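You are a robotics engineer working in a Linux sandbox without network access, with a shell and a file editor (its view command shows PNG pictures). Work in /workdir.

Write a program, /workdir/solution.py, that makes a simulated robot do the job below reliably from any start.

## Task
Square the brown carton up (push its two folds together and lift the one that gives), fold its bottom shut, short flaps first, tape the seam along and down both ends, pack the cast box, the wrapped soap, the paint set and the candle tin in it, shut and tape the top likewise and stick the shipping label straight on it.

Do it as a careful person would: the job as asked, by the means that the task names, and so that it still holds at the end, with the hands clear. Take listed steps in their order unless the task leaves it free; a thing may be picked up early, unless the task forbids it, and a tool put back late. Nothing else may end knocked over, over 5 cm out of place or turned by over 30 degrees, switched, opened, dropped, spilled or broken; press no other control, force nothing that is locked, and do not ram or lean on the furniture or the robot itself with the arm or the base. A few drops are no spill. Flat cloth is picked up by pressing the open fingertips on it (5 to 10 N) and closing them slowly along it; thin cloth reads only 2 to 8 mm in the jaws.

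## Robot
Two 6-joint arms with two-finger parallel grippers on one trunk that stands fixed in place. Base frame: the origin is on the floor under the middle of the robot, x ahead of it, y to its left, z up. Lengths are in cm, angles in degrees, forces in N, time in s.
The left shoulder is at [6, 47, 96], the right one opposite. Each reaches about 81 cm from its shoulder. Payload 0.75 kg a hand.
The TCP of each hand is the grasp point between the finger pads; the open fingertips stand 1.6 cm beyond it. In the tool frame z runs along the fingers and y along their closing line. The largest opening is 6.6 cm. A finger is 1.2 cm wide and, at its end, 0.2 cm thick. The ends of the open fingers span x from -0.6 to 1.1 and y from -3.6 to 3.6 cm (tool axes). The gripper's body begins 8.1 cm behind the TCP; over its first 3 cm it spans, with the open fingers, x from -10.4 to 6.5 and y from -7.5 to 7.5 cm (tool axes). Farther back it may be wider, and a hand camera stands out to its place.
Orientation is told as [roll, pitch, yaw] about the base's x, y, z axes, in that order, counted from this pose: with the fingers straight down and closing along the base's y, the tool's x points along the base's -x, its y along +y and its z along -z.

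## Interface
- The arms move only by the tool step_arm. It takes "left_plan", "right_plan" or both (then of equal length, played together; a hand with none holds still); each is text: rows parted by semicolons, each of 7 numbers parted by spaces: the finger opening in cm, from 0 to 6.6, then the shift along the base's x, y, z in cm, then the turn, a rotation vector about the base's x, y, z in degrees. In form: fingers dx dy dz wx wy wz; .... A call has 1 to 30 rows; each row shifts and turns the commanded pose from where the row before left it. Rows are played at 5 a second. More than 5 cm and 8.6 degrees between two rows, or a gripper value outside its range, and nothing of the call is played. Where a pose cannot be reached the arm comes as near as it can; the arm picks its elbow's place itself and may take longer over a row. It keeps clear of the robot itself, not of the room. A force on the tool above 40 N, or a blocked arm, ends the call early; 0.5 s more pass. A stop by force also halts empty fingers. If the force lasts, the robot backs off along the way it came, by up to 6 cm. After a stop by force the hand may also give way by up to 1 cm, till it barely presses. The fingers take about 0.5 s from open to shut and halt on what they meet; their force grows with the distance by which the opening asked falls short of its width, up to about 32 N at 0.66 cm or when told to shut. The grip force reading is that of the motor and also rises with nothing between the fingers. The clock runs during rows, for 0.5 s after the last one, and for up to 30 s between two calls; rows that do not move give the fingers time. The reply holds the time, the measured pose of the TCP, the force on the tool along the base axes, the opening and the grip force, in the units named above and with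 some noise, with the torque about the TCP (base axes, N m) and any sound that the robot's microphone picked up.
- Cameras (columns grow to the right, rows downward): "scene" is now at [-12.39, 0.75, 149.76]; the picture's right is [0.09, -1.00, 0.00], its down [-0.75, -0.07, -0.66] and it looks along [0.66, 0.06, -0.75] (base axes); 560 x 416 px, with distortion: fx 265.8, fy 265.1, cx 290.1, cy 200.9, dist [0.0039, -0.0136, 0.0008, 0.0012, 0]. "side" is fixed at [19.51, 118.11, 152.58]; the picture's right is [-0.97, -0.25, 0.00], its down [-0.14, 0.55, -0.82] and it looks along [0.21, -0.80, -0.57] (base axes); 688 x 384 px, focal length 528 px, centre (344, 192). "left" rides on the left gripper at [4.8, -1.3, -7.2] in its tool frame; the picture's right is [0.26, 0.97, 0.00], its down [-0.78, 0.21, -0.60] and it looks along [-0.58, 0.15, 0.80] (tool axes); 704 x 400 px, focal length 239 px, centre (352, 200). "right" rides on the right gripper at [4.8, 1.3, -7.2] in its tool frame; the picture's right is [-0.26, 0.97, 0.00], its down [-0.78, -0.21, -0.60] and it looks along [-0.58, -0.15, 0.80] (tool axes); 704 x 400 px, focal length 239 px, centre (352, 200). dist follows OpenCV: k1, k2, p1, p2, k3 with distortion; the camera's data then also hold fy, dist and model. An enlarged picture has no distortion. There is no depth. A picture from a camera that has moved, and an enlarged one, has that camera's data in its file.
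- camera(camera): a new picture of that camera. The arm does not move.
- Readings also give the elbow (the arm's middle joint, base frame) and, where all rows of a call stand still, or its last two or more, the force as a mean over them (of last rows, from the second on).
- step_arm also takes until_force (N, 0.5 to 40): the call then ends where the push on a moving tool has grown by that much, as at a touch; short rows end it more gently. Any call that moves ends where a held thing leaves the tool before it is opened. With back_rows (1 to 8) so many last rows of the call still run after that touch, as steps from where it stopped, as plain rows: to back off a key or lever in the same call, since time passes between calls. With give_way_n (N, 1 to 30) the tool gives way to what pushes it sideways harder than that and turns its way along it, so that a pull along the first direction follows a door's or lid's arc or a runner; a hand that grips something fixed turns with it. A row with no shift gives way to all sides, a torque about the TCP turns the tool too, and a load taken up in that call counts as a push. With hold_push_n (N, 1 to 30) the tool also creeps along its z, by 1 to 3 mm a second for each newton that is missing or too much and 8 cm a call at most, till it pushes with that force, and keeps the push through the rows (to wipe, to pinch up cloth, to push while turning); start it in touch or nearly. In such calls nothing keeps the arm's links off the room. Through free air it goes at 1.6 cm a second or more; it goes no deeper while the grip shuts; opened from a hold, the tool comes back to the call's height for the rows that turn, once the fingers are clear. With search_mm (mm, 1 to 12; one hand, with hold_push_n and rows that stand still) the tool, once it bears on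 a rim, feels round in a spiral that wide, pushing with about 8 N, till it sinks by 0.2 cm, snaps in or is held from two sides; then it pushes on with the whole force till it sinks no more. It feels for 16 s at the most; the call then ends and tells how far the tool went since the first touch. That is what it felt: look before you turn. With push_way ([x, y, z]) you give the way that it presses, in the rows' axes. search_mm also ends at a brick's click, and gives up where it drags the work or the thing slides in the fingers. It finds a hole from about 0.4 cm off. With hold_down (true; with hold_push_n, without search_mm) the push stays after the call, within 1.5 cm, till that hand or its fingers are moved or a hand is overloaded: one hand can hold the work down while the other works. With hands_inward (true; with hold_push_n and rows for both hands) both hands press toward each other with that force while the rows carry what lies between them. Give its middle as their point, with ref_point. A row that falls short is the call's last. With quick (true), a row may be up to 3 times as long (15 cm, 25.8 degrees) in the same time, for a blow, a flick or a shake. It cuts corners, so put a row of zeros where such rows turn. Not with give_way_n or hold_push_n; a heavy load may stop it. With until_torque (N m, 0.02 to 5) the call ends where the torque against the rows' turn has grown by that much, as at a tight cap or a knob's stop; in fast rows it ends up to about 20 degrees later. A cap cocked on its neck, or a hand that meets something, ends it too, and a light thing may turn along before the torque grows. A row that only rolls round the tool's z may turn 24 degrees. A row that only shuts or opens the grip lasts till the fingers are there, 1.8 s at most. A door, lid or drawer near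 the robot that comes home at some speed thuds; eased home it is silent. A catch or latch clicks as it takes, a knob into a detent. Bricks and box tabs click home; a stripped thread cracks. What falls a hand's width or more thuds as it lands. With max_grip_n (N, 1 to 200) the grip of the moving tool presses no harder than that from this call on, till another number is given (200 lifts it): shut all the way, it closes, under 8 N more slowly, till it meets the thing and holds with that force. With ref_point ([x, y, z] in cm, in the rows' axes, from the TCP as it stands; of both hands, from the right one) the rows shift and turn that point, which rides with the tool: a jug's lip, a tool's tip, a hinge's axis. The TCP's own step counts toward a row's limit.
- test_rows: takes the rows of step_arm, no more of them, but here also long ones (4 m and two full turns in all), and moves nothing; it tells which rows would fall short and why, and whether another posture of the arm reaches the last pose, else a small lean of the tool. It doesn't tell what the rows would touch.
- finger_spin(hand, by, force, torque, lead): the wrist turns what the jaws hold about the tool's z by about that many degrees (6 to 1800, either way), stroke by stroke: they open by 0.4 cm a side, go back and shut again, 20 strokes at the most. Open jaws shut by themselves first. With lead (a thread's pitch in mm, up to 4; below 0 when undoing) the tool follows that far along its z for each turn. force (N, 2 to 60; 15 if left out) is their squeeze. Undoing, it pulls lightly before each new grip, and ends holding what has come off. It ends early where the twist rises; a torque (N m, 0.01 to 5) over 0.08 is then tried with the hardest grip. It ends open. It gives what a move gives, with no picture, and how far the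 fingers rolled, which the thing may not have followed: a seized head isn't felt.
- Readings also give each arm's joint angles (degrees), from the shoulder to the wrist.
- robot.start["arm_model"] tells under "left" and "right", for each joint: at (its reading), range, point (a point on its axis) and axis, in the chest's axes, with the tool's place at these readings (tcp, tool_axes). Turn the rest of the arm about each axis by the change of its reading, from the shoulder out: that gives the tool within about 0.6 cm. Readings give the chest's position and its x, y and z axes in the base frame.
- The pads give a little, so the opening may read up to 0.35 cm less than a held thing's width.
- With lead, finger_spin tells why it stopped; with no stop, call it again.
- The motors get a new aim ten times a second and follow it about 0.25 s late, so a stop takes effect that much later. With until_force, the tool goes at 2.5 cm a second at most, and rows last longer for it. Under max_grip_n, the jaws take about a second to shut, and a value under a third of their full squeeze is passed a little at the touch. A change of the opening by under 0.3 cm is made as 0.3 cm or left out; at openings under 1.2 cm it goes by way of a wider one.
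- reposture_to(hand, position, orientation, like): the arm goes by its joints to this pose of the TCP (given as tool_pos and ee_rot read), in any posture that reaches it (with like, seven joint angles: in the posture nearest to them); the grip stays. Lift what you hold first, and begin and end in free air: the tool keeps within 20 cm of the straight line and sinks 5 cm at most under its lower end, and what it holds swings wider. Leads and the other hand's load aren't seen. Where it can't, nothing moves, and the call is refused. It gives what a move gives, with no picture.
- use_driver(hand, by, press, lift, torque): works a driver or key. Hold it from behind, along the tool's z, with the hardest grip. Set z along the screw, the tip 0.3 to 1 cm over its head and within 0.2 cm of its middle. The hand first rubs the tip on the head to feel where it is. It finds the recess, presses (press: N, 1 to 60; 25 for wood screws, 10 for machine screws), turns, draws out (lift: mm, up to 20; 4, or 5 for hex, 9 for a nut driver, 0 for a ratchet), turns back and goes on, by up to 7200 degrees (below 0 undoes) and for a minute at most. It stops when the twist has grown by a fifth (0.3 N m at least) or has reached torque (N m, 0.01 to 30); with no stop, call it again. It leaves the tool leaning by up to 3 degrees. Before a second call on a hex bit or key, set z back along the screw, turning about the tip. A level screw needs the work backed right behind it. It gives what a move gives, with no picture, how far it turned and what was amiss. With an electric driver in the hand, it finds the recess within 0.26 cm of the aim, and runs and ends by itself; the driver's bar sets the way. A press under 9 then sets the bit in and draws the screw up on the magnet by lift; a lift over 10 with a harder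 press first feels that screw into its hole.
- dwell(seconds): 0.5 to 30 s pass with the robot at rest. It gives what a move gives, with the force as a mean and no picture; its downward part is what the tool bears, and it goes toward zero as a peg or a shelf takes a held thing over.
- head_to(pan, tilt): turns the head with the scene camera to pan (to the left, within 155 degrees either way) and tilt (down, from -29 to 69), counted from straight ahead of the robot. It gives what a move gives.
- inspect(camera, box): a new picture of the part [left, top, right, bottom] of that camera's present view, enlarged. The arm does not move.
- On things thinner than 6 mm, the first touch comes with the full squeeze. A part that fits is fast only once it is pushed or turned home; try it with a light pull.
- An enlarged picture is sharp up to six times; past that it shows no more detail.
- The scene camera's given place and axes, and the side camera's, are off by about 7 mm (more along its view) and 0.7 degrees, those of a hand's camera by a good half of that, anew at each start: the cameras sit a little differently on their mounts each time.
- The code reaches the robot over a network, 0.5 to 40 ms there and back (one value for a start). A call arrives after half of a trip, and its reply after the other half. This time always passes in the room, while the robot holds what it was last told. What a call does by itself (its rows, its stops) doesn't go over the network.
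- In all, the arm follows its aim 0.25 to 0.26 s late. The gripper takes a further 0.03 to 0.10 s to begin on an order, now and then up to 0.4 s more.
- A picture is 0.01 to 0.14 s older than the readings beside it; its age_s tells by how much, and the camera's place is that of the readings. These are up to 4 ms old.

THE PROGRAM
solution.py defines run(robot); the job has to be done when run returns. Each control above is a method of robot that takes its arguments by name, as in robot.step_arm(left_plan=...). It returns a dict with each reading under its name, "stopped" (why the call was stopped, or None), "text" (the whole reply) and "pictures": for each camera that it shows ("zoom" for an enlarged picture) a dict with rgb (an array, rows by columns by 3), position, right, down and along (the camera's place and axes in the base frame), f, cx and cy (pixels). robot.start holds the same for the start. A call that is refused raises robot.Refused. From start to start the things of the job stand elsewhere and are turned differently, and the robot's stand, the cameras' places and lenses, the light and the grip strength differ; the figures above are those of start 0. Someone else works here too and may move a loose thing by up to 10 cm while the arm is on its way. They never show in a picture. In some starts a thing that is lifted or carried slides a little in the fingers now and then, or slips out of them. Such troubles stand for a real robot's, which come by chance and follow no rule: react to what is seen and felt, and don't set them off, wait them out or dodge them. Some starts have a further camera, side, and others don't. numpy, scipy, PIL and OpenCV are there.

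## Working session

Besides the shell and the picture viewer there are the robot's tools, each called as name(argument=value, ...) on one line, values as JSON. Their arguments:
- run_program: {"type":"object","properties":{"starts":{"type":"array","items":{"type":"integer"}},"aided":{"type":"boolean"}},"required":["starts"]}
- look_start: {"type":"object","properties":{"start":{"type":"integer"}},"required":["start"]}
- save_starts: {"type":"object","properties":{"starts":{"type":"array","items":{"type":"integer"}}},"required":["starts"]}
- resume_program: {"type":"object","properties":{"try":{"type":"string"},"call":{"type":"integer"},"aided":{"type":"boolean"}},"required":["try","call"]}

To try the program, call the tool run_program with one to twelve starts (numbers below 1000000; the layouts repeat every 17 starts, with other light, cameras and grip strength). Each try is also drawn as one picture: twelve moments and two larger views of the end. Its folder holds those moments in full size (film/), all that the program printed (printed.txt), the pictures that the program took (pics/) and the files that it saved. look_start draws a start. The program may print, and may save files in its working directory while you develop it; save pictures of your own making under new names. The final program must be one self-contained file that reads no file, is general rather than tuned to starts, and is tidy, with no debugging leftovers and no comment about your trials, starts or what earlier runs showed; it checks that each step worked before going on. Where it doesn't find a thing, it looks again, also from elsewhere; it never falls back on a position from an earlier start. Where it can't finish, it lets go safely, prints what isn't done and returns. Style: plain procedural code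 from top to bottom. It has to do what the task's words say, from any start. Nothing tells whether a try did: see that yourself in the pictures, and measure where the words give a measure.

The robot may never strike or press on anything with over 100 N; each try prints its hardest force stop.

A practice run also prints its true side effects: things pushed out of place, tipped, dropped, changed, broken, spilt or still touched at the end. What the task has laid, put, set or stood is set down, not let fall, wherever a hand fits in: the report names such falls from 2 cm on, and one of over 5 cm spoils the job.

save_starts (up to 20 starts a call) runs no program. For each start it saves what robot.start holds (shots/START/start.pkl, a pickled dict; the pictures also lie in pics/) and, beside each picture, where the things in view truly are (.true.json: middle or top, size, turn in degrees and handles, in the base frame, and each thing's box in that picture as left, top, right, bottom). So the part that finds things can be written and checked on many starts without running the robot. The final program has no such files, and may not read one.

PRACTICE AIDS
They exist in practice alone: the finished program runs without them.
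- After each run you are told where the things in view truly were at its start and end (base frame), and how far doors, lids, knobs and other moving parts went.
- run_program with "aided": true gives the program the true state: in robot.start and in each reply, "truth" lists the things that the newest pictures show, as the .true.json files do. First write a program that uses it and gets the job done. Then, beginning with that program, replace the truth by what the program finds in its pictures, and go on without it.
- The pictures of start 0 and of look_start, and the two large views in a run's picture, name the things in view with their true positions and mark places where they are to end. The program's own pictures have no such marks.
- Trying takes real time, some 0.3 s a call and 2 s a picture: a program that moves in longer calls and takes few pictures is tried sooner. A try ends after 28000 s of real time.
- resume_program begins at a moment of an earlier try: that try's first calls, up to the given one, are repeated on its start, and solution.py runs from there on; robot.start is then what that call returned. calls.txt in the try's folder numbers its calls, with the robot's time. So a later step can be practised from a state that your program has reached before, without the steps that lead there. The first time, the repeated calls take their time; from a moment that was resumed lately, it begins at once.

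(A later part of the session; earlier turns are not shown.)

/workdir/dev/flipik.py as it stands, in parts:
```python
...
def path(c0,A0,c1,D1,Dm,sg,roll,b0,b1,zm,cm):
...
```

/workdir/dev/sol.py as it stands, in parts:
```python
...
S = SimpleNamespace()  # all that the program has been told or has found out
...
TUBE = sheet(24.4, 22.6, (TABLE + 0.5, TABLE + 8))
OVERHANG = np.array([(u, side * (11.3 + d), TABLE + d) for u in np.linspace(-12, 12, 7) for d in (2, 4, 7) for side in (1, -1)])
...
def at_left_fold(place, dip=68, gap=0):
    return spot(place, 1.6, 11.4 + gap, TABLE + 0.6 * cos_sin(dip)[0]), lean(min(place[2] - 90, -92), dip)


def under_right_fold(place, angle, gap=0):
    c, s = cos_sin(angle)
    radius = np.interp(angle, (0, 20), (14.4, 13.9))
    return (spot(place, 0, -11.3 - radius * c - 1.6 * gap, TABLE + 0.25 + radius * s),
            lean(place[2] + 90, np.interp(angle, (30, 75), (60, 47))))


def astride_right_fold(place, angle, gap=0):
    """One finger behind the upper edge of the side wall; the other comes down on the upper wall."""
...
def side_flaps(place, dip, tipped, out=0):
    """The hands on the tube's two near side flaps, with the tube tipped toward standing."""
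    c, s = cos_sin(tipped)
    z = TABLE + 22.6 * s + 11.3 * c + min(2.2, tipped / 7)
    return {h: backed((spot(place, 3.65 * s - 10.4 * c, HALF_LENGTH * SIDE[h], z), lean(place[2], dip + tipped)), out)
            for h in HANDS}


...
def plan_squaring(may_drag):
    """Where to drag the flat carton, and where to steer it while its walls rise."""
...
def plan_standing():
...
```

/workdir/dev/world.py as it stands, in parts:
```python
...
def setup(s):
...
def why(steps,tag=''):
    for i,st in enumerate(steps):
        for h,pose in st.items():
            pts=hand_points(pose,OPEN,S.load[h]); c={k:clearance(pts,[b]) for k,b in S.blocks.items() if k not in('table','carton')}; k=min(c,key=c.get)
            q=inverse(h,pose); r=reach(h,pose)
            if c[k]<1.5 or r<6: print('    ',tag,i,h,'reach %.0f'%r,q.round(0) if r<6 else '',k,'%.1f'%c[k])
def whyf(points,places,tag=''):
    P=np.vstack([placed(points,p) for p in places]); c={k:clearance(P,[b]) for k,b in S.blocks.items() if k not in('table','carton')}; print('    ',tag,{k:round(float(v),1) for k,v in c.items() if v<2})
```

```bash
cd /workdir && cat > /tmp/p1.py <<'E'
import sys; sys.path.insert(0,'/workdir/dev')
from world import *
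for s in range(17):
    setup(s); t0=time.time(); c=S.carton
    flat,tube=plan_squaring(True); r=ROOMS[-1]
    S.carton=tube; place,dip=plan_standing()
    print(s,c,'|',flat-c,tube,'%.1f'%r,'| stand',place,dip,'%.1f'%ROOMS[-1],'t %.1f'%(time.time()-t0))
    if r<0.5:
        why([{"left": at_left_fold(flat, gap=1), "right": under_right_fold(flat, 0, 1)},{"left": at_left_fold(tube, 41), "right": astride_right_fold(tube, 136)},{"left": at_left_fold(tube, 54), "right": astride_right_fold(tube, 28,1)},side_flaps(tube,32,0)]); whyf(TUBE,[tube],'tube'); whyf(OVERHANG,[tube],'over')
E
python3 /tmp/p1.py
```

```text
0 [42.9 10.  12. ] | [0. 0. 0.] [44.8  1.2 12. ] 1.2 | stand [41.  0.  0.] 8 -0.6 t 1.3
1 [ 32.7 -12.4  29. ] | [4.8 7.9 0. ] [ 41.9 -12.4   5. ] 1.2 | stand [30.  -7.5 10. ] 32 1.5 t 3.2
2 [ 36.4   4.  -12. ] | [0. 0. 0.] [ 34.5  -4.8 -12. ] -0.1 | stand [30. -3.  0.] 32 1.5 t 2.5
      0 left reach 29  ('feeder', 1) -1.4
      1 left reach 24  ('feeder', 1) 1.2
     tube {}
     over {'deck': 1.5}
3 [ 39.5 -15.3  26. ] | [-8.   4.8  0. ] [ 36.8 -21.3   5. ] 0.1 | stand [30.  -7.5 10. ] 32 0.4 t 6.8
      0 left reach 17  ('feeder', 0) 1.3
      0 right reach 32  ('tape gun', 0) 1.3
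      1 left reach 13  ('feeder', 0) 0.1
      2 left reach 12  ('feeder', 0) 1.1
      2 right reach 50  ('tape gun', 0) 1.5
      3 left reach 2 [ 89.  68.  30. -58.  88.  99.] deck 1.9
     tube {('paint set', 0): -0.3}
     over {('paint set', 0): 1.3}
4 [40.8  8.   0. ] | [-9.3 -2.   0. ] [31.5  0.   0. ] 0.9 | stand [31.5  0.   0. ] 32 1.5 t 2.2
5 [35.5 -2.5  0. ] | [0. 0. 0.] [35.5 -5.5  0. ] 1.0 | stand [30. -3.  0.] 32 1.5 t 0.2
6 [35.5 -2.5  0. ] | [0. 0. 0.] [ 35.5 -11.5   0. ] 1.0 | stand [30.  -7.5 10. ] 32 1.5 t 0.2
7 [31.8 -5.5 -4. ] | [1.2 5.5 0. ] [32.6 -6.  -4. ] 1.2 | stand [30. -6. 10.] 32 1.5 t 0.4
8 [36.1 -4.5 -7. ] | [0. 0. 0.] [ 35.4 -10.5  -7. ] 1.2 | stand [30.  -7.5 10. ] 32 1.5 t 0.2
9 [32.2 -0.5 12. ] | [0. 0. 0.] [32.8 -3.4  5. ] 1.2 | stand [30. -3.  0.] 32 1.5 t 0.1
10 [ 29.  -16.5  22. ] | [5.5 4.5 0. ] [ 37.9 -20.3   5. ] 0.6 | stand [ 30.  -10.5  10. ] 20 -0.5 t 5.9
11 [36.7  6.3  4. ] | [0. 0. 0.] [36.7  6.3  5. ] 1.2 | stand [30.  3.  0.] 32 1.5 t 0.4
12 [35.4 -4.7 20. ] | [0. 0. 0.] [ 38.5 -13.2   5. ] 1.2 | stand [30.  -7.5 10. ] 32 1.5 t 0.4
13 [35.5 -2.5  0. ] | [0. 0. 0.] [35.5 -5.5  0. ] 1.0 | stand [30. -3.  0.] 32 1.5 t 0.2
14 [31.1  1.4  1. ] | [ 0.4 -2.9  0. ] [ 31.7 -10.5   1. ] 1.2 | stand [30.  -7.5 10. ] 32 1.5 t 0.4
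15 [ 35.5 -12.5   0. ] | [0. 0. 0.] [ 35.5 -21.5   0. ] 1.0 | stand [28.5 -9.  10. ] 32 0.4 t 3.1
16 [35.8  2.5 26. ] | [0. 0. 0.] [39.7 -5.6 26. ] 1.1 | stand [30. -6. 10.] 32 1.5 t 0.6
```

run_program(starts=[138,140,147,148,139,137], aided=true)

```text
start 138: the program ran to its end; ended at 177 s after 75 calls; force stops 2, the hardest at 49 N; side effects: none; picture: runs/075_start138/film.png
truly, at the start (base frame, cm): brown carton middle [36.4, 4.0, 74.2], turned -102.0 degrees; cast box middle [34.3, 25.6, 75.5], turned 50.0 degrees; brown carton inside top [32.3, 4.8, 81.8], turned -102.0 degrees; wrapped soap middle [29.3, 37.9, 75.3], turned -9.0 degrees; paint set middle [22.9, -32.3, 75.6], turned -76.0 degrees; candle tin middle [47.3, 42.6, 75.8], turned 169.0 degrees; shipping label middle [51.3, 21.5, 81.5], turned -95.0 degrees; label feeder middle [53.9, 21.3, 77.7], turned -95.0 degrees; brown carton back bottom flap middle [24.8, -8.9, 75.1], turned to 0.0 degrees (shut 90.0, open 0.0); brown carton front bottom flap middle [28.0, 5.8, 74.2], turned to 0.0 degrees (shut 90.0, open 0.0); brown carton back wall middle [33.2, -10.7, 75.1], turned to 178.0 degrees (shut 90.0, open 0.0); brown carton left bottom flap middle [29.1, 9.1, 74.8], turned to 0.0 degrees (shut 90.0, open 0.0); brown carton left wall middle [37.2, 7.4, 74.8], turned to 2.0 degrees (shut 90.0, open 0.0); brown carton back top flap middle [41.7, -12.5, 75.1], turned to 0.0 degrees (shut 90.0, open 0.0); brown carton front top flap middle [44.8, 2.1, 74.2], turned to 0.0 degrees (shut 90.0, open 0.0); brown carton left top flap middle [45.2, 5.6, 74.8], turned to 0.0 degrees (shut 90.0, open 0.0)
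truly, at the end (base frame, cm): brown carton middle [23.1, -9.2, 86.4], turned -79.0 degrees; cast box middle [34.3, 25.6, 75.5], turned 50.0 degrees; brown carton inside top [30.6, -7.8, 90.6], turned -79.0 degrees; wrapped soap middle [29.3, 37.9, 75.3], turned -9.0 degrees; paint set middle [22.9, -32.3, 75.6], turned -76.0 degrees; candle tin middle [47.3, 42.6, 75.8], turned 169.0 degrees; shipping label middle [51.3, 21.5, 81.5], turned -95.0 degrees; red tape gun middle [42.1, -38.9, 76.9], turned 43.0 degrees; brown carton right bottom flap middle [32.7, -18.7, 94.6], turned to 1.1 degrees (shut 90.0, open 0.0); brown carton right wall middle [32.7, -18.8, 86.4], turned to 89.7 degrees (shut 90.0, open 0.0); candle jar middle [36.0, -85.5, 77.0], turned -90.0 degrees
truly, parts that move: brown carton back bottom flap turns from 90 (shut) to 0 (open) degrees: 0 at the start, -2 to 0 on the way, -1.4 at the end; brown carton front bottom flap turns from 90 (shut) to 0 (open) degrees: 0 at the start, -0.4 to 0.6 on the way, -0.4 at the end; brown carton back wall turns from 90 (shut) to 0 (open) degrees: 178 at the start, 45 to 178 on the way, 90.3 at the end; brown carton left bottom flap turns from 90 (shut) to 0 (open) degrees: 0 at the start, 0 to 3.8 on the way, 1.3 at the end; brown carton left wall turns from 90 (shut) to 0 (open) degrees: 2 at the start, 2 to 135 on the way, 89.7 at the end; brown carton back top flap turns from 90 (shut) to 0 (open) degrees: 0 at the start, -0.3 to 0 on the way, -0.3 at the end; brown carton front top flap turns from 90 (shut) to 0 (open) degrees: 0 at the start, 0 to 0.3 on the way, 0.3 at the end; brown carton left top flap turns from 90 (shut) to 0 (open) degrees: 0 at the start, 0 to 0 on the way, 0 at the end

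start 140: the program ran to its end; ended at 131 s after 68 calls; force stops 4, the hardest at 50 N; side effects: none; picture: runs/075_start140/film.png
truly, at the start (base frame, cm): brown carton middle [40.8, 7.9, 74.2], turned -90.0 degrees; cast box middle [24.0, 23.3, 75.5], turned 106.0 degrees; brown carton inside top [36.6, 7.9, 81.8], turned -90.0 degrees; wrapped soap middle [35.8, 27.4, 75.3], turned 7.0 degrees; paint set middle [23.6, -24.6, 75.6], turned -79.0 degrees; candle tin middle [38.9, 36.7, 75.8], turned 101.0 degrees; shipping label middle [52.5, 25.0, 81.5], turned -91.0 degrees; brown carton back bottom flap middle [32.2, -7.1, 75.1], turned to 0.0 degrees (shut 90.0, open 0.0); brown carton back wall middle [40.9, -7.0, 75.1], turned to 178.0 degrees (shut 90.0, open 0.0); label feeder middle [55.1, 25.0, 77.7], turned -91.0 degrees; brown carton front bottom flap middle [32.1, 7.9, 74.2], turned to 0.0 degrees (shut 90.0, open 0.0); brown carton back top flap middle [49.5, -7.0, 75.1], turned to 0.0 degrees (shut 90.0, open 0.0); brown carton left bottom flap middle [32.5, 11.4, 74.8], turned to 0.0 degrees (shut 90.0, open 0.0); brown carton left wall middle [40.7, 11.5, 74.8], turned to 2.0 degrees (shut 90.0, open 0.0); brown carton front top flap middle [49.4, 8.0, 74.2], turned to 0.0 degrees (shut 90.0, open 0.0); brown carton left top flap middle [49.0, 11.5, 74.8], turned to 0.0 degrees (shut 90.0, open 0.0)
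truly, at the end (base frame, cm): brown carton middle [34.3, 7.2, 74.2], turned -101.0 degrees; cast box middle [23.3, 25.5, 75.5], turned 107.0 degrees; brown carton inside top [30.2, 8.0, 81.8], turned -101.0 degrees; wrapped soap middle [35.8, 27.4, 75.3], turned 7.0 degrees; paint set middle [23.1, -24.7, 75.6], turned -74.0 degrees; candle tin middle [38.9, 36.7, 75.8], turned 101.0 degrees; shipping label middle [52.5, 25.0, 81.5], turned -91.0 degrees; candle jar middle [36.0, -80.5, 77.0], turned -90.0 degrees; red tape gun middle [42.9, -31.3, 76.9], turned 36.0 degrees; candle jar middle [45.5, -80.5, 77.0], turned -90.0 degrees
truly, parts that move: brown carton back bottom flap turns from 90 (shut) to 0 (open) degrees: 0 at the start, -0.4 to 0 on the way, -0.4 at the end; brown carton back wall turns from 90 (shut) to 0 (open) degrees: 178 at the start, 167.8 to 178 on the way, 167.8 at the end; brown carton front bottom flap turns from 90 (shut) to 0 (open) degrees: 0 at the start, 0 to 1.1 on the way, 1.1 at the end; brown carton back top flap turns from 90 (shut) to 0 (open) degrees: 0 at the start, 0 to 0 on the way, 0 at the end; brown carton left bottom flap turns from 90 (shut) to 0 (open) degrees: 0 at the start, -0.2 to 0 on the way, -0.2 at the end; brown carton left wall turns from 90 (shut) to 0 (open) degrees: 2 at the start, 2 to 12.2 on the way, 12.2 at the end; brown carton front top flap turns from 90 (shut) to 0 (open) degrees: 0 at the start, 0 to 0 on the way, 0 at the end; brown carton left top flap turns from 90 (shut) to 0 (open) degrees: 0 at the start, 0 to 0 on the way, 0 at the end

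start 147: the program ran to its end; ended at 133 s after 61 calls; force stops 0; side effects: none; picture: runs/075_start147/film.png
truly, at the start (base frame, cm): brown carton middle [36.7, 6.3, 74.2], turned -86.0 degrees; cast box middle [25.5, 25.1, 75.5], turned -113.0 degrees; brown carton inside top [32.5, 6.0, 81.8], turned -86.0 degrees; wrapped soap middle [35.7, 46.4, 75.3], turned -97.0 degrees; paint set middle [23.5, -31.2, 75.6], turned -77.0 degrees; candle tin middle [42.9, 34.3, 75.8], turned 36.0 degrees; shipping label middle [55.2, 29.6, 81.5], turned -72.0 degrees; brown carton front bottom flap middle [28.1, 5.6, 74.2], turned to 0.0 degrees (shut 90.0, open 0.0); brown carton left bottom flap middle [28.2, 9.2, 74.8], turned to 0.0 degrees (shut 90.0, open 0.0); brown carton back bottom flap middle [29.2, -9.3, 75.1], turned to 0.0 degrees (shut 90.0, open 0.0); brown carton left wall middle [36.4, 9.8, 74.8], turned to 2.0 degrees (shut 90.0, open 0.0); brown carton back wall middle [37.8, -8.6, 75.1], turned to 178.0 degrees (shut 90.0, open 0.0); brown carton front top flap middle [45.3, 7.0, 74.2], turned to 0.0 degrees (shut 90.0, open 0.0); brown carton left top flap middle [44.6, 10.5, 74.8], turned to 0.0 degrees (shut 90.0, open 0.0); brown carton back top flap middle [46.4, -8.0, 75.1], turned to 0.0 degrees (shut 90.0, open 0.0); label feeder middle [57.6, 30.4, 77.7], turned -72.0 degrees
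truly, at the end (base frame, cm): brown carton middle [23.3, 0.0, 86.4], turned -89.0 degrees; cast box middle [25.5, 25.1, 75.5], turned -113.0 degrees; brown carton inside top [31.0, 0.1, 90.6], turned -89.0 degrees; wrapped soap middle [35.7, 46.4, 75.3], turned -97.0 degrees; paint set middle [23.5, -31.2, 75.6], turned -77.0 degrees; candle tin middle [42.9, 34.3, 75.8], turned 36.0 degrees; shipping label middle [55.2, 29.6, 81.5], turned -72.0 degrees; candle jar middle [36.0, -80.5, 77.0], turned -90.0 degrees; red tape gun middle [44.0, -37.9, 76.9], turned 16.0 degrees; candle jar middle [45.5, -80.5, 77.0], turned -90.0 degrees
truly, parts that move: brown carton front bottom flap turns from 90 (shut) to 0 (open) degrees: 0 at the start, 0 to 1.3 on the way, 1.2 at the end; brown carton left bottom flap turns from 90 (shut) to 0 (open) degrees: 0 at the start, -0.1 to 3.9 on the way, 1.4 at the end; brown carton back bottom flap turns from 90 (shut) to 0 (open) degrees: 0 at the start, -0.6 to 0 on the way, -0.6 at the end; brown carton left wall turns from 90 (shut) to 0 (open) degrees: 2 at the start, 2 to 135 on the way, 89.7 at the end; brown carton back wall turns from 90 (shut) to 0 (open) degrees: 178 at the start, 45 to 178 on the way, 90.3 at the end; brown carton front top flap turns from 90 (shut) to 0 (open) degrees: 0 at the start, 0 to 0 on the way, 0 at the end; brown carton left top flap turns from 90 (shut) to 0 (open) degrees: 0 at the start, 0 to 0 on the way, -0 at the end; brown carton back top flap turns from 90 (shut) to 0 (open) degrees: 0 at the start, 0 to 0 on the way, 0 at the end

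start 148: the program ran to its end; ended at 141 s after 62 calls; force stops 0; side effects: none; picture: runs/075_start148/film.png
truly, at the start (base frame, cm): brown carton middle [35.4, -4.7, 74.2], turned -70.0 degrees; cast box middle [30.7, 17.3, 75.5], turned 102.0 degrees; brown carton inside top [31.4, -6.2, 81.8], turned -70.0 degrees; wrapped soap middle [39.7, 15.3, 75.3], turned -71.0 degrees; paint set middle [27.2, -38.6, 75.6], turned -92.0 degrees; candle tin middle [54.2, 14.5, 75.8], turned -126.0 degrees; shipping label middle [37.6, 32.4, 81.5], turned -91.0 degrees; label feeder middle [40.2, 32.3, 77.7], turned -91.0 degrees; brown carton left top flap middle [41.9, 1.4, 74.8], turned to 0.0 degrees (shut 90.0, open 0.0); brown carton back bottom flap middle [32.4, -21.8, 75.1], turned to 0.0 degrees (shut 90.0, open 0.0); brown carton back wall middle [40.5, -18.8, 75.1], turned to 178.0 degrees (shut 90.0, open 0.0); brown carton front bottom flap middle [27.3, -7.7, 74.2], turned to 0.0 degrees (shut 90.0, open 0.0); brown carton left bottom flap middle [26.4, -4.3, 74.8], turned to 0.0 degrees (shut 90.0, open 0.0); brown carton left wall middle [34.2, -1.4, 74.8], turned to 2.0 degrees (shut 90.0, open 0.0); brown carton front top flap middle [43.5, -1.8, 74.2], turned to 0.0 degrees (shut 90.0, open 0.0); brown carton back top flap middle [48.6, -15.9, 75.1], turned to 0.0 degrees (shut 90.0, open 0.0)
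truly, at the end (base frame, cm): brown carton middle [22.6, -8.8, 86.4], turned -82.0 degrees; cast box middle [30.7, 17.3, 75.5], turned 102.0 degrees; brown carton inside top [30.1, -7.7, 90.6], turned -82.0 degrees; wrapped soap middle [39.7, 15.3, 75.3], turned -71.0 degrees; paint set middle [27.2, -38.6, 75.6], turned -92.0 degrees; candle tin middle [54.2, 14.5, 75.8], turned -126.0 degrees; shipping label middle [37.6, 32.4, 81.5], turned -91.0 degrees; brown carton right bottom flap middle [31.7, -18.4, 94.6], turned to 0.0 degrees (shut 90.0, open 0.0); red tape gun middle [49.5, -47.4, 76.9], turned 17.0 degrees; label feeder middle [40.2, 32.3, 77.7], turned -91.0 degrees; brown carton right wall middle [31.7, -18.4, 86.4], turned to 92.7 degrees (shut 90.0, open 0.0)
truly, parts that move: brown carton left top flap turns from 90 (shut) to 0 (open) degrees: 0 at the start, 0 to 0 on the way, -0 at the end; brown carton back bottom flap turns from 90 (shut) to 0 (open) degrees: 0 at the start, 0 to 1.5 on the way, 1.2 at the end; brown carton back wall turns from 90 (shut) to 0 (open) degrees: 178 at the start, 45 to 178 on the way, 87.3 at the end; brown carton front bottom flap turns from 90 (shut) to 0 (open) degrees: 0 at the start, 0 to 1.3 on the way, 1.2 at the end; brown carton left bottom flap turns from 90 (shut) to 0 (open) degrees: 0 at the start, -0.5 to 2.5 on the way, 1.3 at the end; brown carton left wall turns from 90 (shut) to 0 (open) degrees: 2 at the start, 2 to 135 on the way, 92.7 at the end; brown carton front top flap turns from 90 (shut) to 0 (open) degrees: 0 at the start, 0 to 0.8 on the way, 0.8 at the end; brown carton back top flap turns from 90 (shut) to 0 (open) degrees: 0 at the start, -0.2 to 0 on the way, -0.2 at the end

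start 139: the program ran to its end; ended at 166 s after 70 calls; force stops 0; side effects: none; picture: runs/075_start139/film.png
truly, at the start (base frame, cm): brown carton middle [39.5, -15.3, 74.2], turned -64.0 degrees; cast box middle [30.8, 26.5, 75.5], turned 46.0 degrees; brown carton inside top [35.7, -17.2, 81.8], turned -64.0 degrees; wrapped soap middle [28.6, 10.8, 75.3], turned -73.0 degrees; paint set middle [23.4, -33.4, 75.6], turned -103.0 degrees; candle tin middle [41.3, 27.5, 75.8], turned -148.0 degrees; shipping label middle [40.7, 11.0, 81.5], turned -126.0 degrees; brown carton back wall middle [46.0, -28.8, 75.1], turned to 178.0 degrees (shut 90.0, open 0.0); brown carton right wall middle [47.5, -32.0, 74.4], turned to 2.0 degrees (shut 90.0, open 0.0); brown carton back bottom flap middle [38.2, -32.6, 75.1], turned to 0.0 degrees (shut 90.0, open 0.0); brown carton back top flap middle [53.7, -25.1, 75.1], turned to 0.0 degrees (shut 90.0, open 0.0); brown carton right bottom flap middle [40.1, -35.6, 74.4], turned to -0.0 degrees (shut 90.0, open 0.0); brown carton right top flap middle [54.9, -28.4, 74.4], turned to -0.0 degrees (shut 90.0, open 0.0); brown carton left wall middle [37.9, -12.2, 74.8], turned to 2.0 degrees (shut 90.0, open 0.0); brown carton front bottom flap middle [31.7, -19.1, 74.2], turned to 0.0 degrees (shut 90.0, open 0.0); brown carton front top flap middle [47.2, -11.6, 74.2], turned to 0.0 degrees (shut 90.0, open 0.0)
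truly, at the end (base frame, cm): brown carton middle [38.9, -22.3, 74.2], turned -89.0 degrees; cast box middle [30.8, 26.5, 75.5], turned 46.0 degrees; brown carton inside top [34.7, -22.4, 81.8], turned -89.0 degrees; wrapped soap middle [28.6, 10.8, 75.3], turned -73.0 degrees; paint set middle [22.2, -38.4, 75.6], turned -105.0 degrees; candle tin middle [41.3, 27.5, 75.8], turned -148.0 degrees; shipping label middle [40.1, 13.2, 81.5], turned -131.0 degrees; brown carton right bottom flap middle [31.0, -33.5, 81.8], turned to 1.5 degrees (shut 90.0, open 0.0); brown carton right wall middle [39.2, -33.4, 81.9], turned to 90.6 degrees (shut 90.0, open 0.0); red tape gun middle [45.0, -54.9, 76.9], turned 34.0 degrees; brown carton back bottom flap middle [30.3, -22.3, 89.6], turned to -0.9 degrees (shut 90.0, open 0.0); brown carton right top flap middle [47.4, -33.2, 81.9], turned to 0.1 degrees (shut 90.0, open 0.0); brown carton back wall middle [38.9, -22.1, 89.5], turned to 89.4 degrees (shut 90.0, open 0.0); brown carton back top flap middle [47.5, -21.9, 89.6], turned to -0.5 degrees (shut 90.0, open 0.0)
truly, parts that move: brown carton back wall turns from 90 (shut) to 0 (open) degrees: 178 at the start, 45 to 178 on the way, 89.4 at the end; brown carton right wall turns from 90 (shut) to 0 (open) degrees: 2 at the start, 2 to 135 on the way, 90.6 at the end; brown carton back bottom flap turns from 90 (shut) to 0 (open) degrees: 0 at the start, -0.9 to 0 on the way, -0.9 at the end; brown carton back top flap turns from 90 (shut) to 0 (open) degrees: 0 at the start, -0.5 to 0 on the way, -0.5 at the end; brown carton right bottom flap turns from 90 (shut) to 0 (open) degrees: -0 at the start, -0 to 2.5 on the way, 1.5 at the end; brown carton right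 top flap turns from 90 (shut) to 0 (open) degrees: -0 at the start, -0 to 1.1 on the way, 0.1 at the end; brown carton left wall turns from 90 (shut) to 0 (open) degrees: 2 at the start, 2 to 135 on the way, 90.6 at the end; brown carton front bottom flap turns from 90 (shut) to 0 (open) degrees: 0 at the start, 0 to 0.8 on the way, 0.8 at the end

start 137: the program ran to its end; ended at 159 s after 70 calls; force stops 0; side effects: none; picture: runs/075_start137/film.png
truly, at the start (base frame, cm): brown carton middle [32.7, -12.4, 74.2], turned -61.0 degrees; cast box middle [27.0, 10.8, 75.5], turned -88.0 degrees; brown carton inside top [29.1, -14.4, 81.8], turned -61.0 degrees; wrapped soap middle [37.3, 16.9, 75.3], turned 11.0 degrees; paint set middle [26.4, -44.4, 75.6], turned -85.0 degrees; candle tin middle [26.5, 32.8, 75.8], turned 105.0 degrees; shipping label middle [53.3, 16.7, 81.5], turned -76.0 degrees; brown carton back wall middle [40.0, -25.5, 75.1], turned to 178.0 degrees (shut 90.0, open 0.0); brown carton back bottom flap middle [32.5, -29.7, 75.1], turned to 0.0 degrees (shut 90.0, open 0.0); brown carton back top flap middle [47.6, -21.3, 75.1], turned to 0.0 degrees (shut 90.0, open 0.0); red tape gun middle [48.2, -49.1, 76.9], turned 18.0 degrees; brown carton left top flap middle [38.2, -5.3, 74.8], turned to 0.0 degrees (shut 90.0, open 0.0); brown carton front bottom flap middle [25.2, -16.6, 74.2], turned to 0.0 degrees (shut 90.0, open 0.0); brown carton front top flap middle [40.3, -8.2, 74.2], turned to 0.0 degrees (shut 90.0, open 0.0); brown carton left wall middle [31.0, -9.3, 74.8], turned to 2.0 degrees (shut 90.0, open 0.0); brown carton left bottom flap middle [23.8, -13.3, 74.8], turned to 0.0 degrees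 (shut 90.0, open 0.0)
truly, at the end (base frame, cm): brown carton middle [29.1, -11.8, 86.4], turned -69.0 degrees; cast box middle [27.0, 10.8, 75.5], turned -88.0 degrees; brown carton inside top [36.3, -9.1, 90.6], turned -69.0 degrees; wrapped soap middle [37.3, 16.9, 75.3], turned 11.0 degrees; paint set middle [26.4, -44.4, 75.6], turned -85.0 degrees; candle tin middle [26.5, 32.8, 75.8], turned 105.0 degrees; shipping label middle [53.2, 16.8, 81.5], turned -76.0 degrees; red tape gun middle [48.2, -49.1, 76.9], turned 18.0 degrees; brown carton right bottom flap middle [40.2, -19.3, 94.6], turned to 1.5 degrees (shut 90.0, open 0.0); brown carton right wall middle [40.3, -19.4, 86.4], turned to 91.2 degrees (shut 90.0, open 0.0)
truly, parts that move: brown carton back wall turns from 90 (shut) to 0 (open) degrees: 178 at the start, 45 to 178 on the way, 88.8 at the end; brown carton back bottom flap turns from 90 (shut) to 0 (open) degrees: 0 at the start, 0 to 0 on the way, 0 at the end; brown carton back top flap turns from 90 (shut) to 0 (open) degrees: 0 at the start, 0 to 0 on the way, 0 at the end; brown carton left top flap turns from 90 (shut) to 0 (open) degrees: 0 at the start, 0 to 0 on the way, 0 at the end; brown carton front bottom flap turns from 90 (shut) to 0 (open) degrees: 0 at the start, 0 to 1.5 on the way, 1.2 at the end; brown carton front top flap turns from 90 (shut) to 0 (open) degrees: 0 at the start, 0 to 0.4 on the way, 0.4 at the end; brown carton left wall turns from 90 (shut) to 0 (open) degrees: 2 at the start, 2 to 135 on the way, 91.2 at the end; brown carton left bottom flap turns from 90 (shut) to 0 (open) degrees: 0 at the start, 0 to 2.4 on the way, 0.5 at the end
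```

```bash
cd /workdir && for d in runs/075_*; do echo "## $d"; sed -n '/== 2/,$p' $d/log.txt | sed 's/; the commanded pose.*//; s/array//g' | cut -c1-150; done
```

```text
## runs/075_start137
 30 == 2 square  t=35 wall=93
 31   tube 2 err [0.31 0.4  0.28] 0.90  | (32.7,-12.4,74.2) -61 0
 31   chose (([40.5 , -7.5 , 29.28]), ([ 43.43, -12.73,   5.28])) room 1.2
 34 on r e(0.2,-0.1,0.6) F(-3,-2,16)  | (32.8,-12.4,74.5) -61 2
 35 dragged r e(0.3,0.2,0.6) F(-12,-7,13)  | (40.5,-7.9,74.6) -58 2
 39   tube 2 err [0.26 0.48 0.28] 0.99  | (40.6,-7.9,74.2) -59 0
 39   chose (([40.86, -7.42, 31.28]), ([ 43.98, -12.55,   5.28])) room 1.2
 42 down l e(-0.1,-0.2,0.0) F(-3,6,4) w0.0 r e(-0.1,-0.0,0.0) F(-11,-2,4)  | (40.6,-7.9,74.2) -59 0
 43 in l e(-0.0,0.1,-0.1) F(-6,7,2) w0.0 r e(0.4,-0.9,-0.1) F(14,-4,2)  | (40.8,-8.1,74.2) -59 0
 45 risen l e(0.6,0.6,-0.1) F(1,5,7) w0.0 r e(0.8,-0.0,1.1) F(-6,-3,9) lw=93 | (44.3,-12.4,74.6) -87 2
 49   tube 34 err [-0.22  0.61  0.59] 0.99  | (44.2,-12.6,74.2) -91 0
 49   chose (([ 43.98, -11.99,  -0.41]), ([ 43.98, -11.99,  -0.41])) room -1.4
 52 down l e(0.2,-0.1,0.2) F(-5,3,3) w0.0 r e(-0.1,-0.1,-0.1) F(2,-0,2) lw=31 | (44.2,-12.6,74.2) -91 0
 53 in l e(-0.1,0.0,-0.2) F(-8,9,2) w0.0 r e(-0.0,-0.1,-0.0) F(-6,-2,2) lw=34 | (44.2,-12.7,74.2) -91 0
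 54 risen l e(0.3,0.5,-0.2) F(-0,4,6) w0.0 r e(0.7,-0.1,0.7) F(-4,-5,8) lw=93 | (44.7,-12.3,74.2) -90 0
 55 left r e(0.7,0.1,0.7) F(-3,-4,8) lw=94 | (44.6,-12.4,74.2) -90 0
 56 136 r e(0.3,-0.2,0.7) F(-8,-8,13) lw=135 | (44.6,-13.1,74.2) -90 0
 61   tube 90 err [ 0.18  0.67 -0.33] 0.95 rw=91 | (44.1,-15.1,74.2) -89 0
 61 == 3 stand  t=130 wall=269
 61   chose (([34.5, -9. , 20. ]), 20) room 1.5
 65 gripped l e(0.1,-0.1,0.2) F(-2,6,3) w0.3 r e(0.0,0.1,-0.3) F(-2,-2,2) w0.3 lw=91 rw=91 | (44.1,-15.1,74.2) -89 0
 66   ! stand_on_end<drive  ['left hand out of reach, approached as far as the arm can: row 18 (row 18: the arm is stretched; short by 0.6 cm and 5.0 
 67 stood l e(0.4,0.3,-0.2) F(9,-9,12) w0.3 r e(0.3,0.1,-0.0) F(-9,-10,3) w0.3 lw=92 rw=92 | (28.3,-12.1,86.0) -70 89
 70 == END t=159 wall=333 rw=91 | (29.1,-11.8,86.4) -69 90
## runs/075_start138
 30 == 2 square  t=35 wall=88
 31   tube 2 err [0.44 0.15 1.14] 0.89  | (36.4,4.0,74.2) -102 0
 31   chose (([ 36.84,   4.15, -10.86]), ([ 35.14,  -4.68, -10.86])) room -0.1
 34 down l e(-0.1,-0.1,0.2) F(-5,4,3) w0.0 r e(0.2,0.1,0.4) F(-6,-7,14)  | (36.4,4.0,74.2) -102 0
 35   ! raise_walls<square_up row 3 (right hand): F passed its limit at 40 N (the readings 
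 35 risen l e(0.0,0.0,0.0) F(-0,-0,-0) w0.0 r e(0.0,0.0,0.0) F(-0,-0,5)  | (36.5,4.1,74.2) -102 0
 38   tube 2 err [0.4  0.22 0.73] 0.91  | (36.5,4.1,74.2) -102 0
 38   chose (([ 36.9 ,   4.32, -11.27]), ([ 35.15,  -4.51, -11.27])) room -0.1
 41 down l e(0.0,0.2,0.2) F(-7,5,9) w0.0 r e(0.3,0.1,0.4) F(-12,-13,25)  | (36.5,4.1,74.2) -102 0
 42   ! raise_walls<square_up row 3 (right hand): F passed its limit at 49 N (the readings 
 42 risen l e(0.0,0.0,0.0) F(2,-4,1) w0.0 r e(0.0,0.0,0.0) F(-0,1,1)  | (36.5,4.1,74.2) -102 0
 45   tube 2 err [0.41 0.19 0.75] 0.92  | (36.5,4.1,74.2) -102 0
 45   chose (([ 36.91,   4.29, -11.25]), ([ 35.15,  -4.54, -11.25])) room -0.1
 48 down l e(0.0,-0.1,0.2) F(-3,2,2) w0.0 r e(0.1,0.1,0.4) F(-10,-12,20)  | (36.5,4.1,74.2) -102 0
 49 in l e(0.2,0.5,-0.1) F(-5,7,8) w0.0 r e(0.5,-0.6,-0.1) F(-7,-9,8)  | (36.7,4.5,74.2) -103 0
 51 risen l e(1.3,1.2,-0.1) F(4,7,5) w0.0 r e(1.3,0.1,1.3) F(0,-7,16) lw=92 | (35.3,-3.1,74.5) -108 2
 55   tube 34 err [1.21 0.12 1.69] 0.89 rw=36 | (35.0,-4.1,74.2) -105 0
 55   chose (([ 36.21,  -3.98, -13.31]), ([ 35.52,  -6.9 , -13.31])) room 0.3
 58 down l e(-0.0,-0.1,0.2) F(-2,1,3) w0.0 r e(0.2,0.0,0.1) F(1,1,4) lw=36 rw=36 | (35.0,-4.1,74.2) -105 0
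 59 in l e(0.3,0.3,-0.1) F(-6,8,6) w0.0 r e(0.0,0.1,0.1) F(-4,-3,3) lw=36 rw=36 | (35.0,-4.1,74.2) -105 0
 60 risen l e(0.9,0.6,-0.1) F(2,5,7) w0.0 r e(0.8,0.3,1.0) F(-3,-6,11) lw=95 rw=95 | (34.7,-6.5,74.2) -104 0
 61 left r e(0.8,0.4,1.0) F(-2,-4,12) lw=95 rw=95 | (34.7,-6.5,74.2) -104 0
 62 136 r e(0.5,0.0,1.1) F(-6,-11,18) lw=135 rw=135 | (34.6,-7.0,74.2) -104 0
 67   tube 90 err [0.98 0.6  0.62] 0.88 rw=92 | (32.9,-10.7,74.2) -104 0
 67 == 3 stand  t=151 wall=307
 67   chose (([30. , -7.5, 10. ]), 32) room 1.5
 70 gripped l e(0.1,-0.2,-0.1) F(-1,6,1) w0.3 r e(0.0,-0.3,-0.1) F(0,-0,3) w0.3 lw=90 rw=90 | (33.1,-10.5,74.2) -105 0
 72 stood l e(0.0,-0.3,-0.2) F(11,-11,7) w0.3 r e(0.0,-0.0,-0.1) F(7,2,15) w0.3 rbf=3 lw=90 rw=90 | (22.9,-9.1,86.4) -80 90
 75 == END t=178 wall=365 rw=90 | (23.1,-9.2,86.4) -79 90
## runs/075_start139
 30 == 2 square  t=36 wall=103
 31   tube 2 err [-0.29 -0.12 -0.39] 0.98  | (39.5,-15.3,74.2) -64 0
 31   chose (([ 31.5 , -10.5 ,  25.61]), ([ 36.69, -21.32,   4.61])) room -0.1
 34 on r e(0.2,0.1,0.7) F(-4,-3,15)  | (39.5,-15.3,74.6) -64 2
 35 dragged r e(1.0,-0.4,0.8) F(8,-2,3)  | (35.2,-12.3,74.3) -75 1
 39   tube 2 err [-0.2  -0.06  0.25] 0.93  | (34.8,-12.0,74.2) -77 0
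 39   chose (([ 34.6 , -12.06,  13.25]), ([ 36.66, -20.82,   5.25])) room -0.4
 42 down l e(0.2,0.1,0.2) F(-4,5,4) w0.0 r e(0.2,0.1,0.2) F(-4,-1,4)  | (34.8,-12.0,74.2) -77 0
 43 in l e(0.2,0.3,-0.1) F(-7,15,9) w0.0 r e(-0.1,-0.4,-0.3) F(6,-5,-4)  | (34.4,-11.8,74.2) -78 0
 45 risen l e(1.1,0.4,-0.1) F(3,2,4) w0.0 r e(0.9,-0.0,0.9) F(8,-2,9) lw=94 rw=94 | (36.5,-20.1,74.5) -92 2
 49   tube 30 err [-0.08 -0.26  0.63] 0.97 rw=28 | (36.6,-20.5,74.7) -93 3
 49   chose (([ 36.52, -20.76,  -2.37]), ([ 36.52, -20.76,   4.63])) room -0.4
 52 down l e(0.0,-0.0,0.2) F(-6,10,6) w0.0 r e(0.0,0.0,0.1) F(1,-0,3) lw=28 rw=28 | (36.6,-20.5,74.7) -93 3
 53 in l e(0.1,0.1,-0.1) F(-9,12,3) w0.0 r e(-0.2,-0.0,-0.1) F(4,-2,-3) lw=28 rw=28 | (36.6,-20.5,74.7) -93 3
 54 risen l e(0.5,0.3,-0.1) F(1,2,2) w0.0 r e(0.7,-0.0,0.8) F(-5,-4,13) lw=93 rw=93 | (37.8,-20.6,74.2) -88 0
 55 left r e(0.7,0.1,0.8) F(-3,-3,13) lw=94 rw=94 | (37.9,-20.6,74.2) -87 0
 56 136 r e(0.6,-0.2,0.9) F(-7,-9,15) lw=135 rw=135 | (37.8,-21.6,74.2) -87 0
 61   tube 90 err [-0.34  0.1  -0.63] 0.98 rw=91 | (37.0,-23.5,74.2) -87 0
 61 == 3 stand  t=136 wall=294
 61   chose (([33., -6., 10.]), 32) room -2.4
 64   ! stand_on_end<drive  ["right hand out of reach, approached as far as the arm can: row 3 (row 3: the arm would meet the robot's body; short by 1
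 65 gripped l e(0.0,-0.1,-0.2) F(-0,13,4) w0.0 r e(0.0,-0.0,-0.1) F(0,-0,2) w0.0 lw=91 rw=91 | (37.0,-23.5,74.2) -87 0
 67 stood l e(0.1,0.1,-3.0) F(10,-10,1) w0.0 r e(0.0,-0.2,-1.4) F(8,5,0) w0.0 lw=91 rw=91 | (38.9,-22.3,74.2) -89 0
 70 == END t=166 wall=352 rw=91 | (38.9,-22.3,74.2) -89 0
## runs/075_start140
 30 == 2 square  t=35 wall=105
 31   tube 2 err [0.4  0.17 0.38] 0.99  | (40.8,7.9,74.2) -90 0
 31   chose (([31.5 ,  7.5 ,  0.38]), ([31.56, -1.5 ,  0.38])) room 0.9
 34 on r e(0.1,0.0,0.9) F(-0,-1,10)  | (40.9,8.1,74.4) -89 1
 35 dragged r e(0.5,0.0,0.8) F(7,6,3)  | (34.2,7.7,74.6) -101 2
 39   tube 2 err [0.4  0.1  1.24] 0.85  | (34.1,7.6,74.2) -102 0
 39   chose (([ 34.5 ,   7.7 , -10.76]), ([ 33.38,   1.81, -10.76])) room 0.1
 42 down l e(0.2,0.2,0.1) F(-3,1,2) w0.0 r e(0.7,0.6,0.8) F(0,-3,14)  | (34.1,7.6,74.2) -102 0
 43 in l e(-0.3,-0.0,-0.1) F(-5,4,2) w0.0 r e(-0.0,-0.8,-0.4) F(-8,-18,24)  | (34.1,7.7,74.2) -102 0
 44   ! raise_walls<square_up row 20 (left hand): F passed its limit at 40 N (the readings 
 44 risen l e(0.0,0.0,0.0) F(-1,-1,0) w0.0 r e(0.0,0.0,0.0) F(-2,-3,-0) lw=12 | (34.3,7.2,74.2) -101 0
 48   tube 10 err [ 1.04 -0.01  0.96] 0.86  | (34.3,7.2,74.2) -101 0
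 48   chose (([ 35.34,   7.19, -10.04]), ([ 34.29,   1.28, -10.04])) room -0.1
 51 down l e(-0.2,-0.0,0.1) F(-3,2,3) w0.0 r e(0.1,0.2,0.2) F(-8,-11,17) lw=12 | (34.3,7.2,74.2) -101 0
 52   ! raise_walls<square_up row 3 (right hand): F passed its limit at 50 N (the readings 
 52 risen l e(0.0,0.0,0.0) F(1,-0,-0) w0.0 r e(0.0,0.0,0.0) F(1,2,1) lw=12 | (34.3,7.2,74.2) -101 0
 55   tube 10 err [1.05 0.02 0.85] 0.86  | (34.3,7.2,74.2) -101 0
 55   chose (([ 35.35,   7.22, -10.15]), ([ 34.3 ,   1.31, -10.15])) room -0.1
 58 down l e(-0.1,0.0,0.1) F(-5,3,2) w0.0 r e(0.2,0.1,0.2) F(-9,-7,12) lw=12 | (34.3,7.2,74.2) -101 0
 59   ! raise_walls<square_up row 3 (right hand): F passed its limit at 44 N (the readings 
 59 risen l e(0.0,0.0,0.0) F(3,-1,-0) w0.0 r e(0.0,0.0,0.0) F(0,1,0) lw=12 | (34.3,7.2,74.2) -101 0
 62   tube 14 err [0.5  0.05 0.2 ] 0.87  | (34.3,7.2,74.2) -101 0
 62   chose (([ 34.8 ,   7.25, -10.8 ]), ([ 33.67,   1.36, -10.8 ])) room 0.2
 65 down l e(-0.1,-0.1,0.0) F(-5,4,6) w0.0 r e(0.2,0.1,0.2) F(-6,-6,10) lw=12 | (34.3,7.2,74.2) -101 0
 66   ! raise_walls<square_up row 4 (right hand): F passed its limit at 48 N (the readings 
 66 risen l e(0.0,0.0,0.0) F(0,-1,5) w0.0 r e(0.0,0.0,0.0) F(-6,-5,8) lw=12 | (34.3,7.2,74.2) -101 0
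 68 FAILED Trouble('the carton does not square up')  | (34.3,7.2,74.2) -101 0 
## runs/075_start147
 30 == 2 square  t=35 wall=104
 31   tube 2 err [0.65 0.06 0.24] 0.99  | (36.7,6.3,74.2) -86 0
 31   chose (([37.35,  6.36,  4.24]), ([37.57,  3.37,  4.24])) room 0.8
 34 down l e(-0.0,-0.2,0.1) F(2,-1,2) w0.0 r e(0.0,0.1,0.1) F(-3,-3,3)  | (36.7,6.3,74.2) -86 0
 35 in l e(-0.1,0.6,-0.3) F(-6,7,7) w0.0 r e(0.1,-0.3,-0.2) F(-5,-6,3)  | (36.5,6.9,74.2) -85 0
 37 risen l e(0.1,0.9,-0.3) F(2,4,7) w0.0 r e(0.9,0.1,1.0) F(-2,-5,10) lw=93 | (36.2,4.2,74.5) -89 2
 41   tube 34 err [0.21 0.01 0.41] 0.98  | (35.8,4.3,74.2) -90 0
 41   chose (([36.01,  4.31,  0.41]), ([36.01,  4.31,  0.41])) room 1.2
 44 down l e(0.2,-0.2,0.1) F(-3,2,4) w0.0 r e(0.1,-0.2,0.0) F(1,2,3) lw=32 | (35.8,4.3,74.2) -90 0
 45 in l e(0.1,0.1,-0.1) F(-4,3,2) w0.0 r e(-0.0,0.1,-0.0) F(-3,-4,1) lw=34 | (35.8,4.7,74.2) -90 0
 46 risen l e(0.3,0.3,-0.2) F(-1,5,3) w0.0 r e(0.5,0.4,0.4) F(-5,-8,5) lw=97 | (36.0,4.2,74.2) -89 0
 47 left r e(0.5,0.5,0.4) F(-4,-6,5) lw=97 | (36.0,4.2,74.2) -89 0
 48 136 r e(0.4,0.4,0.5) F(-8,-12,9) lw=135 | (36.1,4.4,74.2) -89 0
 53   tube 90 err [0.53 0.45 0.46] 0.97  | (35.6,1.3,74.2) -90 0
 53 == 3 stand  t=109 wall=223
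 53   chose (([31.5,  0. ,  0. ]), 32) room 1.5
 56 gripped l e(0.0,0.0,0.1) F(-1,3,4) w0.3 r e(0.1,0.1,0.1) F(-1,-2,3) w0.3 lw=91 rw=91 | (35.7,1.6,74.2) -90 0
 58 stood l e(0.2,-0.2,-0.0) F(8,-6,8) w0.3 r e(0.2,0.3,-0.1) F(10,7,5) w0.3 rbf=4 lw=90 rw=90 | (23.3,0.2,86.6) -90 91
 61 == END t=133 wall=281  | (23.3,0.0,86.4) -89 90
## runs/075_start148
 30 == 2 square  t=35 wall=104
 31   tube 2 err [ 0.7  -0.09 -0.64] 0.95  | (35.4,-4.7,74.2) -70 0
 31   chose (([36.1 , -4.79, 19.36]), ([ 39.09, -13.28,  19.36])) room 1.0
 34 down l e(-0.1,-0.1,0.1) F(-4,8,8) w0.0 r e(0.0,0.2,0.1) F(-7,-3,6)  | (35.4,-4.7,74.2) -70 0
 35 in l e(-0.1,0.1,-0.1) F(-8,11,9) w0.0 r e(0.2,-0.6,-0.1) F(7,-4,1)  | (35.3,-4.7,74.2) -70 0
 37 risen l e(0.5,0.3,-0.1) F(-2,8,13) w0.0 r e(0.8,0.0,1.1) F(8,0,8) lw=95 | (37.9,-13.2,74.6) -76 2
 41   tube 30 err [ 0.13 -0.04 -0.09] 0.99  | (37.9,-13.1,74.2) -76 0
 41   chose (([ 38.03, -13.14,  13.91]), ([ 38.03, -13.14,  13.91])) room -1.5
 44 down l e(-0.2,-0.1,0.1) F(-5,8,6) w0.0 r e(-0.3,0.2,0.1) F(1,-1,2) lw=27 | (37.9,-13.1,74.2) -76 0
 45 in l e(0.2,-0.0,-0.1) F(-5,8,3) w0.0 r e(-0.1,-0.2,-0.3) F(6,-1,-2) lw=29 | (38.0,-13.3,74.2) -76 0
 46 risen l e(0.7,0.3,-0.1) F(1,4,6) w0.0 r e(0.7,-0.1,0.9) F(-2,-4,11) lw=94 | (38.5,-13.1,74.2) -75 0
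 47 left r e(0.7,0.1,0.9) F(-3,-3,11) lw=95 | (38.5,-13.1,74.2) -75 0
 48 136 r e(0.5,-0.3,1.0) F(-6,-8,16) lw=135 | (38.8,-13.7,74.2) -75 0
 53   tube 90 err [ 0.33  0.22 -0.69] 0.98 rw=92 | (38.5,-15.8,74.2) -75 0
 53 == 3 stand  t=110 wall=227
 53   chose (([30. , -7.5, 10. ]), 32) room 1.5
 55   ! travel<stand_on_end  ['left hand out of reach, approached as far as the arm can: row 15 (row 15: joint 2 at its end (1 is at the shoulder); sh
 57 gripped l e(0.1,0.4,-1.4) F(-0,-8,0) w0.3 r e(-0.1,0.1,0.1) F(-0,1,2) w0.3 lw=89 rw=89 | (38.4,-15.1,74.2) -75 0
 59 stood l e(0.0,-0.1,0.2) F(10,-8,10) w0.3 r e(-0.2,-0.1,0.2) F(5,3,18) w0.3 lw=93 rw=93 | (22.6,-8.8,86.4) -82 90
 62 == END t=141 wall=303 rw=93 | (22.6,-8.8,86.4) -82 90
```

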